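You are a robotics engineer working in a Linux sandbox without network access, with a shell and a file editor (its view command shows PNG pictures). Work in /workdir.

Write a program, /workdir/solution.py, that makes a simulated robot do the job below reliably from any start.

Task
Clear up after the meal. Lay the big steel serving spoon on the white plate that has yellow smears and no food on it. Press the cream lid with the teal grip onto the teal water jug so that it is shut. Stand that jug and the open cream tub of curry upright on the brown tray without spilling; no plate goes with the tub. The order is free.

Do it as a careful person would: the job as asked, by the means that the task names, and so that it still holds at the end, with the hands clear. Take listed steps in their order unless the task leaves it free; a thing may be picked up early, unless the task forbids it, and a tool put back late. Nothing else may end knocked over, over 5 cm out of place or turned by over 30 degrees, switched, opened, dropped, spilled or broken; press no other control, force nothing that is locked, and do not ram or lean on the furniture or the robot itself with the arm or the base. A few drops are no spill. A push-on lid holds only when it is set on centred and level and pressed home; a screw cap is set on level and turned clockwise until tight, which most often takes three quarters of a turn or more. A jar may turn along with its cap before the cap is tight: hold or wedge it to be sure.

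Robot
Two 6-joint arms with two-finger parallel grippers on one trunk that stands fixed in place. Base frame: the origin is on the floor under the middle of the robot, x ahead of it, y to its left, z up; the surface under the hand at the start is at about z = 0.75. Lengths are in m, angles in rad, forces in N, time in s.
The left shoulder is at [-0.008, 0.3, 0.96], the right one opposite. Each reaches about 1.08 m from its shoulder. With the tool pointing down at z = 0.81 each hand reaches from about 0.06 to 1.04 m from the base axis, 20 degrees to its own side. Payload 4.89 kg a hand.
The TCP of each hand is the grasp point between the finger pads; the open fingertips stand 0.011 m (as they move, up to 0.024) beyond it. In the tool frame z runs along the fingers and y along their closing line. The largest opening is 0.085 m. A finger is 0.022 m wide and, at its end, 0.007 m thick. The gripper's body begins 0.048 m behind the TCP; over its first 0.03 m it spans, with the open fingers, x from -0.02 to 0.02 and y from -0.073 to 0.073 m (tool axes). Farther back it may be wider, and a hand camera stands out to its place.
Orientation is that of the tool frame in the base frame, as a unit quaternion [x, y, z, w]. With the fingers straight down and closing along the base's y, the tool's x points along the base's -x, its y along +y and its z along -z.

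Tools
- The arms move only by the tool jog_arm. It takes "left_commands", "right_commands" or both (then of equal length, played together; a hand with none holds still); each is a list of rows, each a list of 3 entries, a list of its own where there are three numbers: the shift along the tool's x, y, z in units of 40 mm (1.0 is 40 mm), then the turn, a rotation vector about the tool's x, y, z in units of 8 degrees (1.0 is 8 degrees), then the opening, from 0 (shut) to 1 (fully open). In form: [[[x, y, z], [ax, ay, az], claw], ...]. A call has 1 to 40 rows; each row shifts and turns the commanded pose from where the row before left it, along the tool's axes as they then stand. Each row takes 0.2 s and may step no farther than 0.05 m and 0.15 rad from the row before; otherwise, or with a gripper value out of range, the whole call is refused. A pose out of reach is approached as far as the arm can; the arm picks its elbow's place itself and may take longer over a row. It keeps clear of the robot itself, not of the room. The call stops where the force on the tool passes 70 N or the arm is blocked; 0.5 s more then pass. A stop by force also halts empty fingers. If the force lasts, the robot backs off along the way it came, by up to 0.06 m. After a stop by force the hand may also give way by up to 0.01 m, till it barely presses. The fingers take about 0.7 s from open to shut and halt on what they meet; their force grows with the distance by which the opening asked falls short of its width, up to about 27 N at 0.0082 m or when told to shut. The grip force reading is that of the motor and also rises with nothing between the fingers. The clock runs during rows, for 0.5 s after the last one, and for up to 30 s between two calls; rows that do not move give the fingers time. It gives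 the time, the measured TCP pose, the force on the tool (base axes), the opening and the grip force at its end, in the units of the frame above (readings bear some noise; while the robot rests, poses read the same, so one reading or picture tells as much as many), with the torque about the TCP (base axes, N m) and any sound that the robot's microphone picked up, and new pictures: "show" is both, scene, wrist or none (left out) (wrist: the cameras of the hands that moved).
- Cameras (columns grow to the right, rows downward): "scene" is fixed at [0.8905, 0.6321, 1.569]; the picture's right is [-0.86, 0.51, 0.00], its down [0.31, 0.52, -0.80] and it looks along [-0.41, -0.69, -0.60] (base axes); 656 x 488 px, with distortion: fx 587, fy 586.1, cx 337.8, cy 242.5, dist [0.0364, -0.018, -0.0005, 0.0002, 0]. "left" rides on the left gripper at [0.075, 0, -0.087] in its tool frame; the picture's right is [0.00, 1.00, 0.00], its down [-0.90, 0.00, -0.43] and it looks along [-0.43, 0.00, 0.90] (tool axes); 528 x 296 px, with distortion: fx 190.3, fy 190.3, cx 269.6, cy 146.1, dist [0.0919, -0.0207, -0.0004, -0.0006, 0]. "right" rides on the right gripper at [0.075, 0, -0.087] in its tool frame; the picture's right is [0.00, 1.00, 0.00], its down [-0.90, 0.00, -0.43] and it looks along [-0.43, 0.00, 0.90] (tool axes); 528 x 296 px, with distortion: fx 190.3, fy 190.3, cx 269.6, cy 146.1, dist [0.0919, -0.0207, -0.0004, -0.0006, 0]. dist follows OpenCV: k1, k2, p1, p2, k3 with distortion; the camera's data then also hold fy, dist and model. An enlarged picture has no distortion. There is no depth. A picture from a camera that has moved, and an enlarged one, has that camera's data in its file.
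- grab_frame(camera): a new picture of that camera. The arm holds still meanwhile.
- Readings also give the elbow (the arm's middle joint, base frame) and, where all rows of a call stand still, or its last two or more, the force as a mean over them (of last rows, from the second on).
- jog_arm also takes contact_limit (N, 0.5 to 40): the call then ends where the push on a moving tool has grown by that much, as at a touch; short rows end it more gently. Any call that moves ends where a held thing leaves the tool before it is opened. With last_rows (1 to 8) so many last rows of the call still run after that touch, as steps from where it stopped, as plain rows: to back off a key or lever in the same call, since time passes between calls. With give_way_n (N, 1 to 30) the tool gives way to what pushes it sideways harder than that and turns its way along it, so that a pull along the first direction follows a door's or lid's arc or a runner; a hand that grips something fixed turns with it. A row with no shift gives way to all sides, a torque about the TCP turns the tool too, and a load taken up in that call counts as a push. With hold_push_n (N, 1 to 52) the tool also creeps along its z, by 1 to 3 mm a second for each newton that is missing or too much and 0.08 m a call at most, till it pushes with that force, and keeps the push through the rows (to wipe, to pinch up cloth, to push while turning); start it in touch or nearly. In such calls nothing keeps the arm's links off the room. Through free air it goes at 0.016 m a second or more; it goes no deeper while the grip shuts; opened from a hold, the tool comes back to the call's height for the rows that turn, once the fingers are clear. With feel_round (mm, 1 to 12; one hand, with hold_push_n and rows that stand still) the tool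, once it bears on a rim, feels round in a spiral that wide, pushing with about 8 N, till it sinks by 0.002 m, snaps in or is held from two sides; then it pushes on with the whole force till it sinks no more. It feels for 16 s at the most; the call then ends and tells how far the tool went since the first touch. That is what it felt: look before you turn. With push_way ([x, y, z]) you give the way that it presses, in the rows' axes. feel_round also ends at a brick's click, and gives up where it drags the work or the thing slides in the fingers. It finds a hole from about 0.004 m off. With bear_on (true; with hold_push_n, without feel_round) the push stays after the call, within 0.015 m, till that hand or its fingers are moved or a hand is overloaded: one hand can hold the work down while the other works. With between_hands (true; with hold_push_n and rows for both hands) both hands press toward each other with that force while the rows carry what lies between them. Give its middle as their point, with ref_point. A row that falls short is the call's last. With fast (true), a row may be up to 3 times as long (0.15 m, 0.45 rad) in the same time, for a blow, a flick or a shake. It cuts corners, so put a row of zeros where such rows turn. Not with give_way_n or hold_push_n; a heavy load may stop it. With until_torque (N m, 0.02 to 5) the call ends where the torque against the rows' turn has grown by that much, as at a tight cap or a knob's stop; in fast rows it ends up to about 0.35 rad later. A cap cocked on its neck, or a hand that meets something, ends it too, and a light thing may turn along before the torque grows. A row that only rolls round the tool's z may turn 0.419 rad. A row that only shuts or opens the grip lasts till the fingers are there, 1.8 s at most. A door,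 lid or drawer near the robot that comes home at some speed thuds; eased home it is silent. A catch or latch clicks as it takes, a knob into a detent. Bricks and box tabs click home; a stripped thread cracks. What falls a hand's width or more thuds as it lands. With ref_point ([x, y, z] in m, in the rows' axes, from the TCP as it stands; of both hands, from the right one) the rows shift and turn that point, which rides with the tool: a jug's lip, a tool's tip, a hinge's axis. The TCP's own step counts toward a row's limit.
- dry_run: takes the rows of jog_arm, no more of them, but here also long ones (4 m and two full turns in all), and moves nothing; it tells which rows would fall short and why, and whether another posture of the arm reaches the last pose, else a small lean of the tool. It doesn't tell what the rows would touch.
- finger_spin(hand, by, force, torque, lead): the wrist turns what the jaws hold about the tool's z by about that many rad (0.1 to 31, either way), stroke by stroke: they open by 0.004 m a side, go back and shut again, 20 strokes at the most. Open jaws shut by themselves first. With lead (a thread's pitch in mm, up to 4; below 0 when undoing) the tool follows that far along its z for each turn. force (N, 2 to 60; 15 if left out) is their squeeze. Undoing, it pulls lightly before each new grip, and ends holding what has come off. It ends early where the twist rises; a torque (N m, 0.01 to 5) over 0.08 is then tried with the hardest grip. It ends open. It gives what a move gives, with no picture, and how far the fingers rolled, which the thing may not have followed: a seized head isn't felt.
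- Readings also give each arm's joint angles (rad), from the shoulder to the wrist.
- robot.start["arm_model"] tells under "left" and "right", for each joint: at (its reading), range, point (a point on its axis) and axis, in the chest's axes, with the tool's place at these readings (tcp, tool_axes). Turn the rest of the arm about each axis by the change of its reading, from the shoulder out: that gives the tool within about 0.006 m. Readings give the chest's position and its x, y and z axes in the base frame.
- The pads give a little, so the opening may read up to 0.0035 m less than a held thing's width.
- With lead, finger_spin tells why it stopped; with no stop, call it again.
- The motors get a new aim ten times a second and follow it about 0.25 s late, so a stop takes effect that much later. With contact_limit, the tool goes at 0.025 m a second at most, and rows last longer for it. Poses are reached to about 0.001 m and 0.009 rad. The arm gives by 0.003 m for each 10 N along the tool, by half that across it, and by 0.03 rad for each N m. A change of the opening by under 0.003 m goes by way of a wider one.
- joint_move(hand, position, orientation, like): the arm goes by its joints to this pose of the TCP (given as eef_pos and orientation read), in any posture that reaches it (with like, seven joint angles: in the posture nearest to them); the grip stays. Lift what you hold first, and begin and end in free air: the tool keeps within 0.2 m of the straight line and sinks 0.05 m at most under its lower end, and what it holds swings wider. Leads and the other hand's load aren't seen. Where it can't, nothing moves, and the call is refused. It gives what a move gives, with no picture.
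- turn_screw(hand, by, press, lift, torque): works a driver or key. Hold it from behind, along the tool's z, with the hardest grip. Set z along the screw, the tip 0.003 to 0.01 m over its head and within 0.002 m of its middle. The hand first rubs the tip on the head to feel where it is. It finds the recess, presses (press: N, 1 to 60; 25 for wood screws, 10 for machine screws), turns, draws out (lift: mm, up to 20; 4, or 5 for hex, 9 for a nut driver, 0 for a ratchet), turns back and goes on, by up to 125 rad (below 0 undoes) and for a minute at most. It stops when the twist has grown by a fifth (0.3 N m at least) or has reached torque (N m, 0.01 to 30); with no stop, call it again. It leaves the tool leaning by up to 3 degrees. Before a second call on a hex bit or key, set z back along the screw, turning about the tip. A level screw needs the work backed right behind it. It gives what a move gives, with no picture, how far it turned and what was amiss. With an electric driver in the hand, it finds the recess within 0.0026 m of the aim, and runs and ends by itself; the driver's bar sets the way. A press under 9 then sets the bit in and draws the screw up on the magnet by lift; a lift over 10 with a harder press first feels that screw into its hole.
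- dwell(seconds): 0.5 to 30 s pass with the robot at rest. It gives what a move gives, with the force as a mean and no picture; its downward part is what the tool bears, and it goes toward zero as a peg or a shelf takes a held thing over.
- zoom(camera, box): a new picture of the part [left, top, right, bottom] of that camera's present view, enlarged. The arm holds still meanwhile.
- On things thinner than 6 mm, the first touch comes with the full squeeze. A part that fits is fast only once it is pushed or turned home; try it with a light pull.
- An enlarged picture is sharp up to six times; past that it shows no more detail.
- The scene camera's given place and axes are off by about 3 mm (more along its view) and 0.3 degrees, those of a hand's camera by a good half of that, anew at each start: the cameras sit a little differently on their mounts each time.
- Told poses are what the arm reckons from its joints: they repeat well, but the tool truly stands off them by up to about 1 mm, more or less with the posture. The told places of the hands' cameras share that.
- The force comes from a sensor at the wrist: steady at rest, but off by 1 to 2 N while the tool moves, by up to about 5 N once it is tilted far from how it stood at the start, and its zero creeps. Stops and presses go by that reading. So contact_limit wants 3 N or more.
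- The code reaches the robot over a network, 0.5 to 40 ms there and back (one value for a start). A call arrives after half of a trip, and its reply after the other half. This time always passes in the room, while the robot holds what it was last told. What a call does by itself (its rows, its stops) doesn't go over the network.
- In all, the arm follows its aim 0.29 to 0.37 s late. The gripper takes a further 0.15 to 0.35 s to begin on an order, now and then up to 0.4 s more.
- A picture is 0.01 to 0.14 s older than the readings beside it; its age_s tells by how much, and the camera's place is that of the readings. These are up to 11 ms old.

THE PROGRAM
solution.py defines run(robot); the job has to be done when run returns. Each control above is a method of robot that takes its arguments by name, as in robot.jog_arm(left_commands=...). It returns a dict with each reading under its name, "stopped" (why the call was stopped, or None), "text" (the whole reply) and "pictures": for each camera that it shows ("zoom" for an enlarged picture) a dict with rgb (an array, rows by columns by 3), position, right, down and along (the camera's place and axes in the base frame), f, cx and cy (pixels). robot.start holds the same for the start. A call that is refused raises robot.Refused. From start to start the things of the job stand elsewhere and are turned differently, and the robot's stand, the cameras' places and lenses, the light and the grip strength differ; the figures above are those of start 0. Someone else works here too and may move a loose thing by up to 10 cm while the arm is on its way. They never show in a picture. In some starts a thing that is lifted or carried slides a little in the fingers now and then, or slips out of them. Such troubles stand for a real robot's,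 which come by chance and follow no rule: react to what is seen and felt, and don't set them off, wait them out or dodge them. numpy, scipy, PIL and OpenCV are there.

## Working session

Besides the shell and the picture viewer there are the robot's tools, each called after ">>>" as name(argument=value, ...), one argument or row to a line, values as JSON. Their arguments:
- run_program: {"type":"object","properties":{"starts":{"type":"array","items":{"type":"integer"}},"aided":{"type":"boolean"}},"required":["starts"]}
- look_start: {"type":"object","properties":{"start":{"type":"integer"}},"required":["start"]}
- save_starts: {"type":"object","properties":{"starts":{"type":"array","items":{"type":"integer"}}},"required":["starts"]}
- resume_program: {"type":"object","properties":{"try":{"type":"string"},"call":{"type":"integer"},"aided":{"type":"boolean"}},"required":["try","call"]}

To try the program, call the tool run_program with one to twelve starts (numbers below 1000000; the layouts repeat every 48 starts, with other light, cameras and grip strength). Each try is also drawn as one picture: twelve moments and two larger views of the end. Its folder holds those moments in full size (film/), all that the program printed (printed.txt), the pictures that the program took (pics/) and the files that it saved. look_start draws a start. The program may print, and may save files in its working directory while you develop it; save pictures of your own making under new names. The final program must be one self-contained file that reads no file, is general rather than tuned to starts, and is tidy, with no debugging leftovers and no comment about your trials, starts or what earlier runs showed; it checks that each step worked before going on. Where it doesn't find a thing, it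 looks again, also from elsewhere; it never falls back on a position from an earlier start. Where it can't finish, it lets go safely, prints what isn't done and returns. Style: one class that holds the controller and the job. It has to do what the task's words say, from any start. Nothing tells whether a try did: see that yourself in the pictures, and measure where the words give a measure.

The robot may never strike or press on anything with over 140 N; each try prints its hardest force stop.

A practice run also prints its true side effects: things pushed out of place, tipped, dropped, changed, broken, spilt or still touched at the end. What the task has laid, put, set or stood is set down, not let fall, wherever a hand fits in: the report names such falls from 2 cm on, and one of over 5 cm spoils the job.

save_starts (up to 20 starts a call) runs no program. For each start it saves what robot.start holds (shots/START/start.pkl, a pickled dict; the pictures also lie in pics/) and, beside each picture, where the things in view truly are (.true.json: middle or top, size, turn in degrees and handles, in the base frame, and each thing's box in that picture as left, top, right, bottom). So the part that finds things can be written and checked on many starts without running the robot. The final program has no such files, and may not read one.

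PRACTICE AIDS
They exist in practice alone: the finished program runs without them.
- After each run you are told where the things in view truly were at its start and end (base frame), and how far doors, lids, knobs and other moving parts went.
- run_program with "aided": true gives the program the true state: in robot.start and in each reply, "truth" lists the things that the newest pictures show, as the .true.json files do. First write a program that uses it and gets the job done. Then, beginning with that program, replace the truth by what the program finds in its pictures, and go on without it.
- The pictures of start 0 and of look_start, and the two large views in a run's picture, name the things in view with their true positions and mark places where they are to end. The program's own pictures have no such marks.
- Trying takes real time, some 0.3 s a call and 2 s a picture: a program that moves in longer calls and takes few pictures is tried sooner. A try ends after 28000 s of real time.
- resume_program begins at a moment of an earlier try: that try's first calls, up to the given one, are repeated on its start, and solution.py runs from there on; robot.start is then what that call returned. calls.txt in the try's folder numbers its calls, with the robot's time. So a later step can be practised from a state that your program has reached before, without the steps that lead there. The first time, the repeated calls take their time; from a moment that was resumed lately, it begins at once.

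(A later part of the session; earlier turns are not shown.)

View /workdir/view/m1.png

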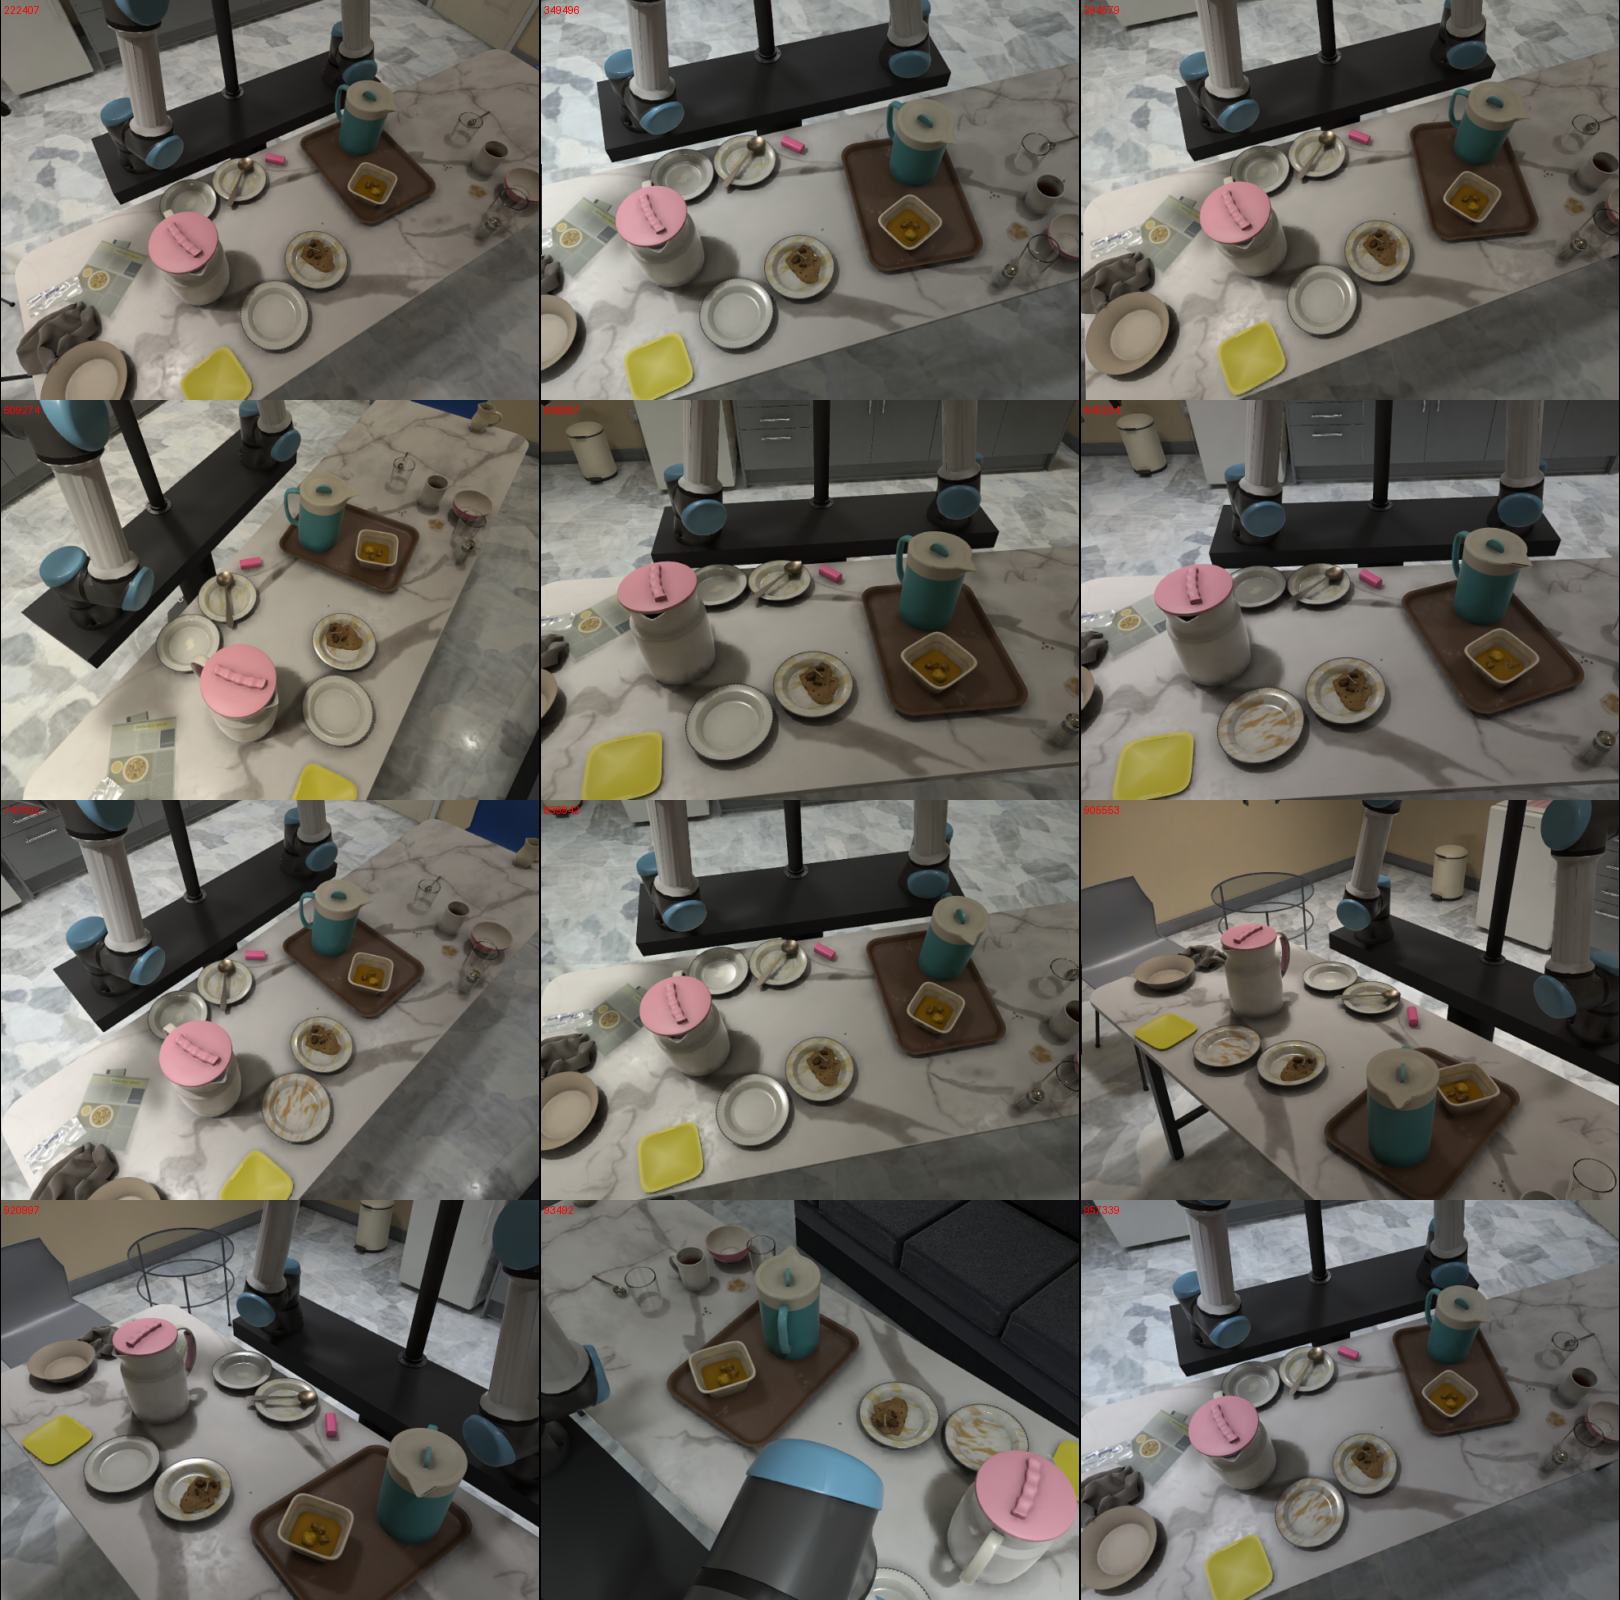

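View /workdir/view/m2.png

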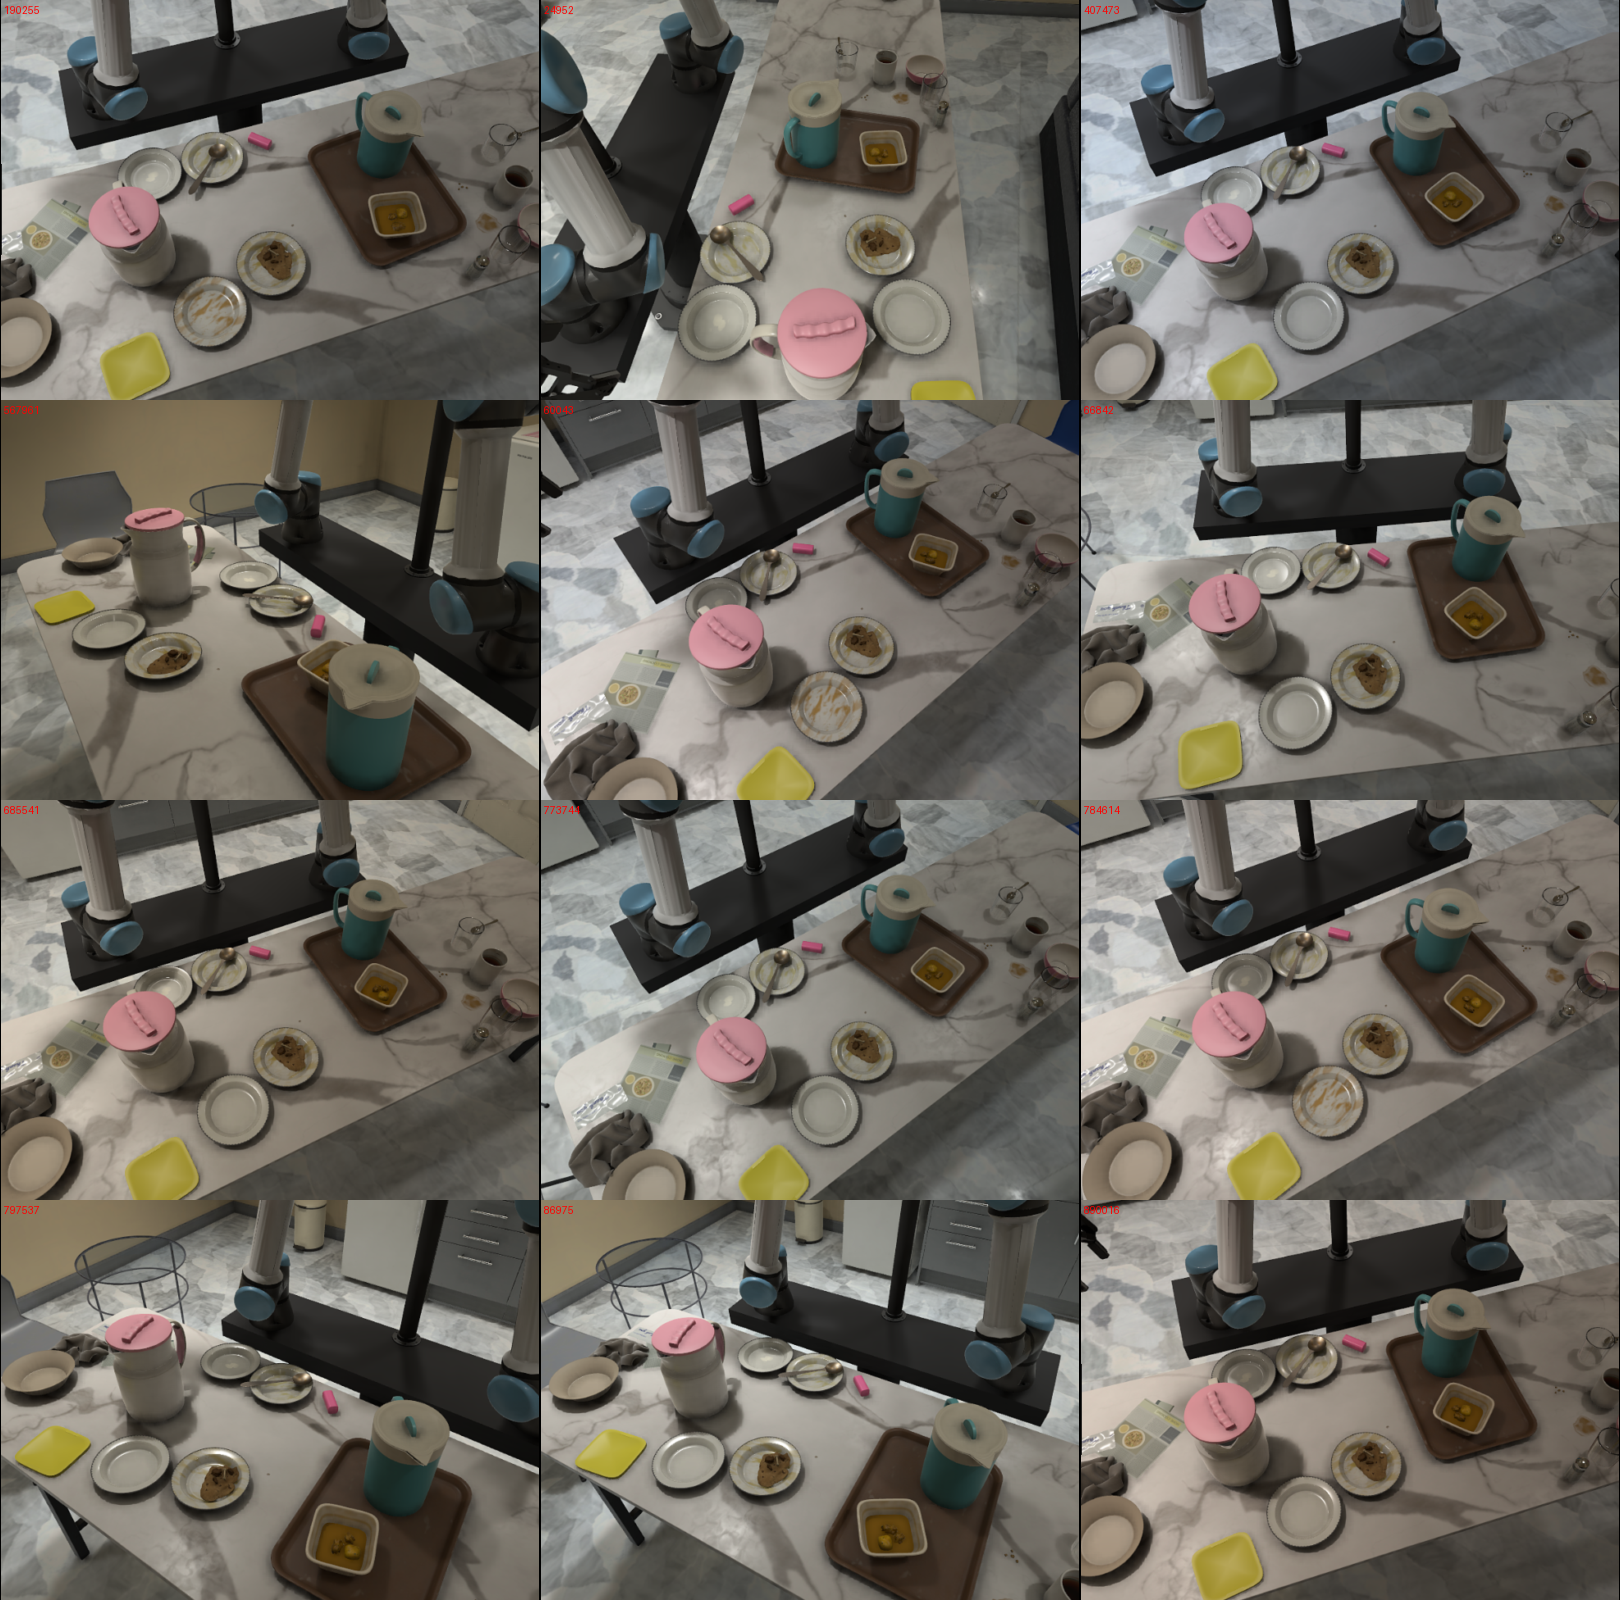

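View /workdir/view/m3.png

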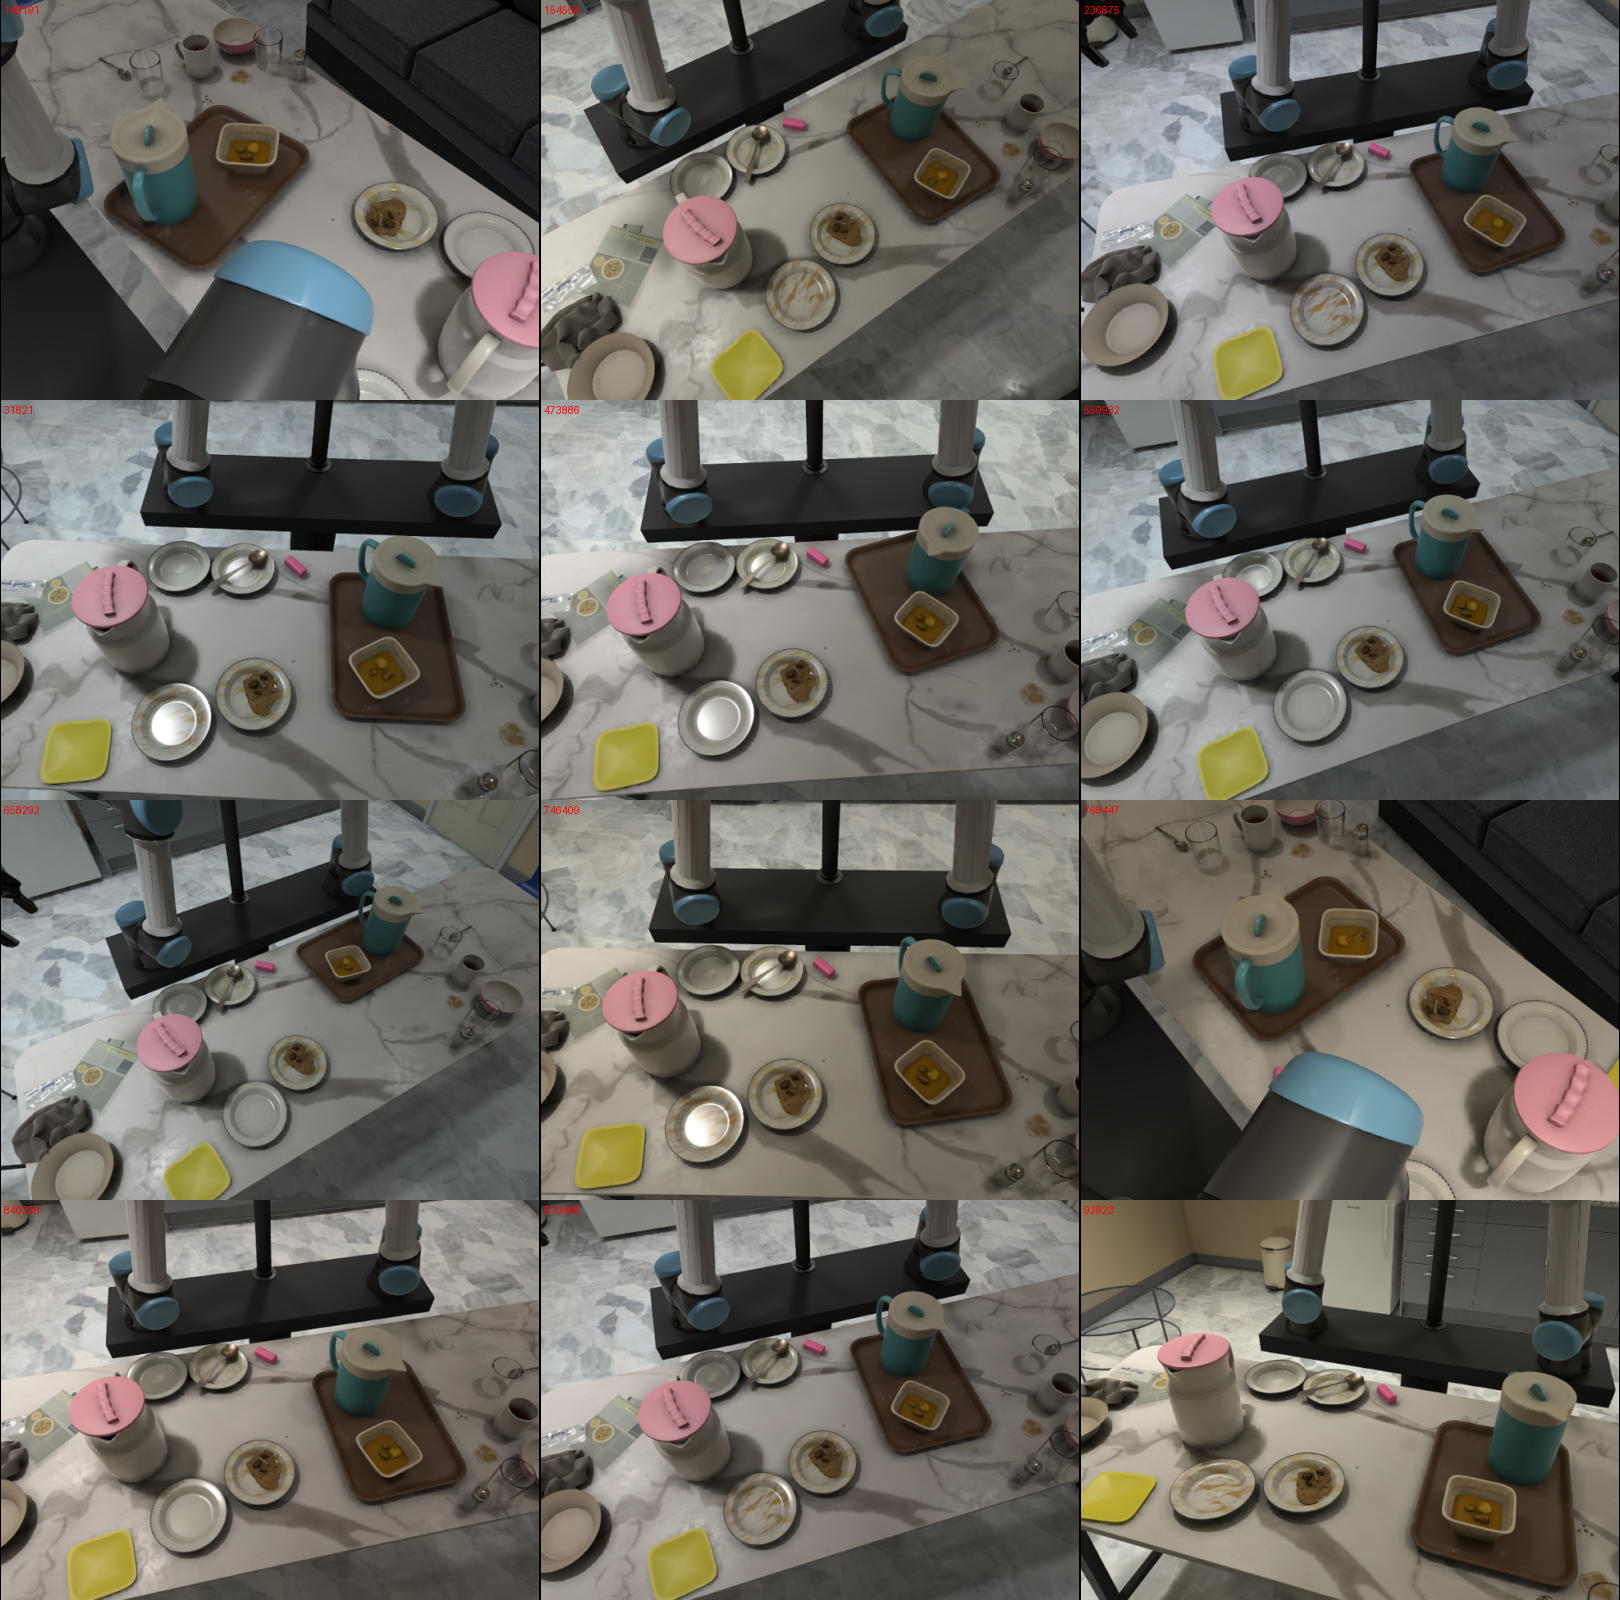

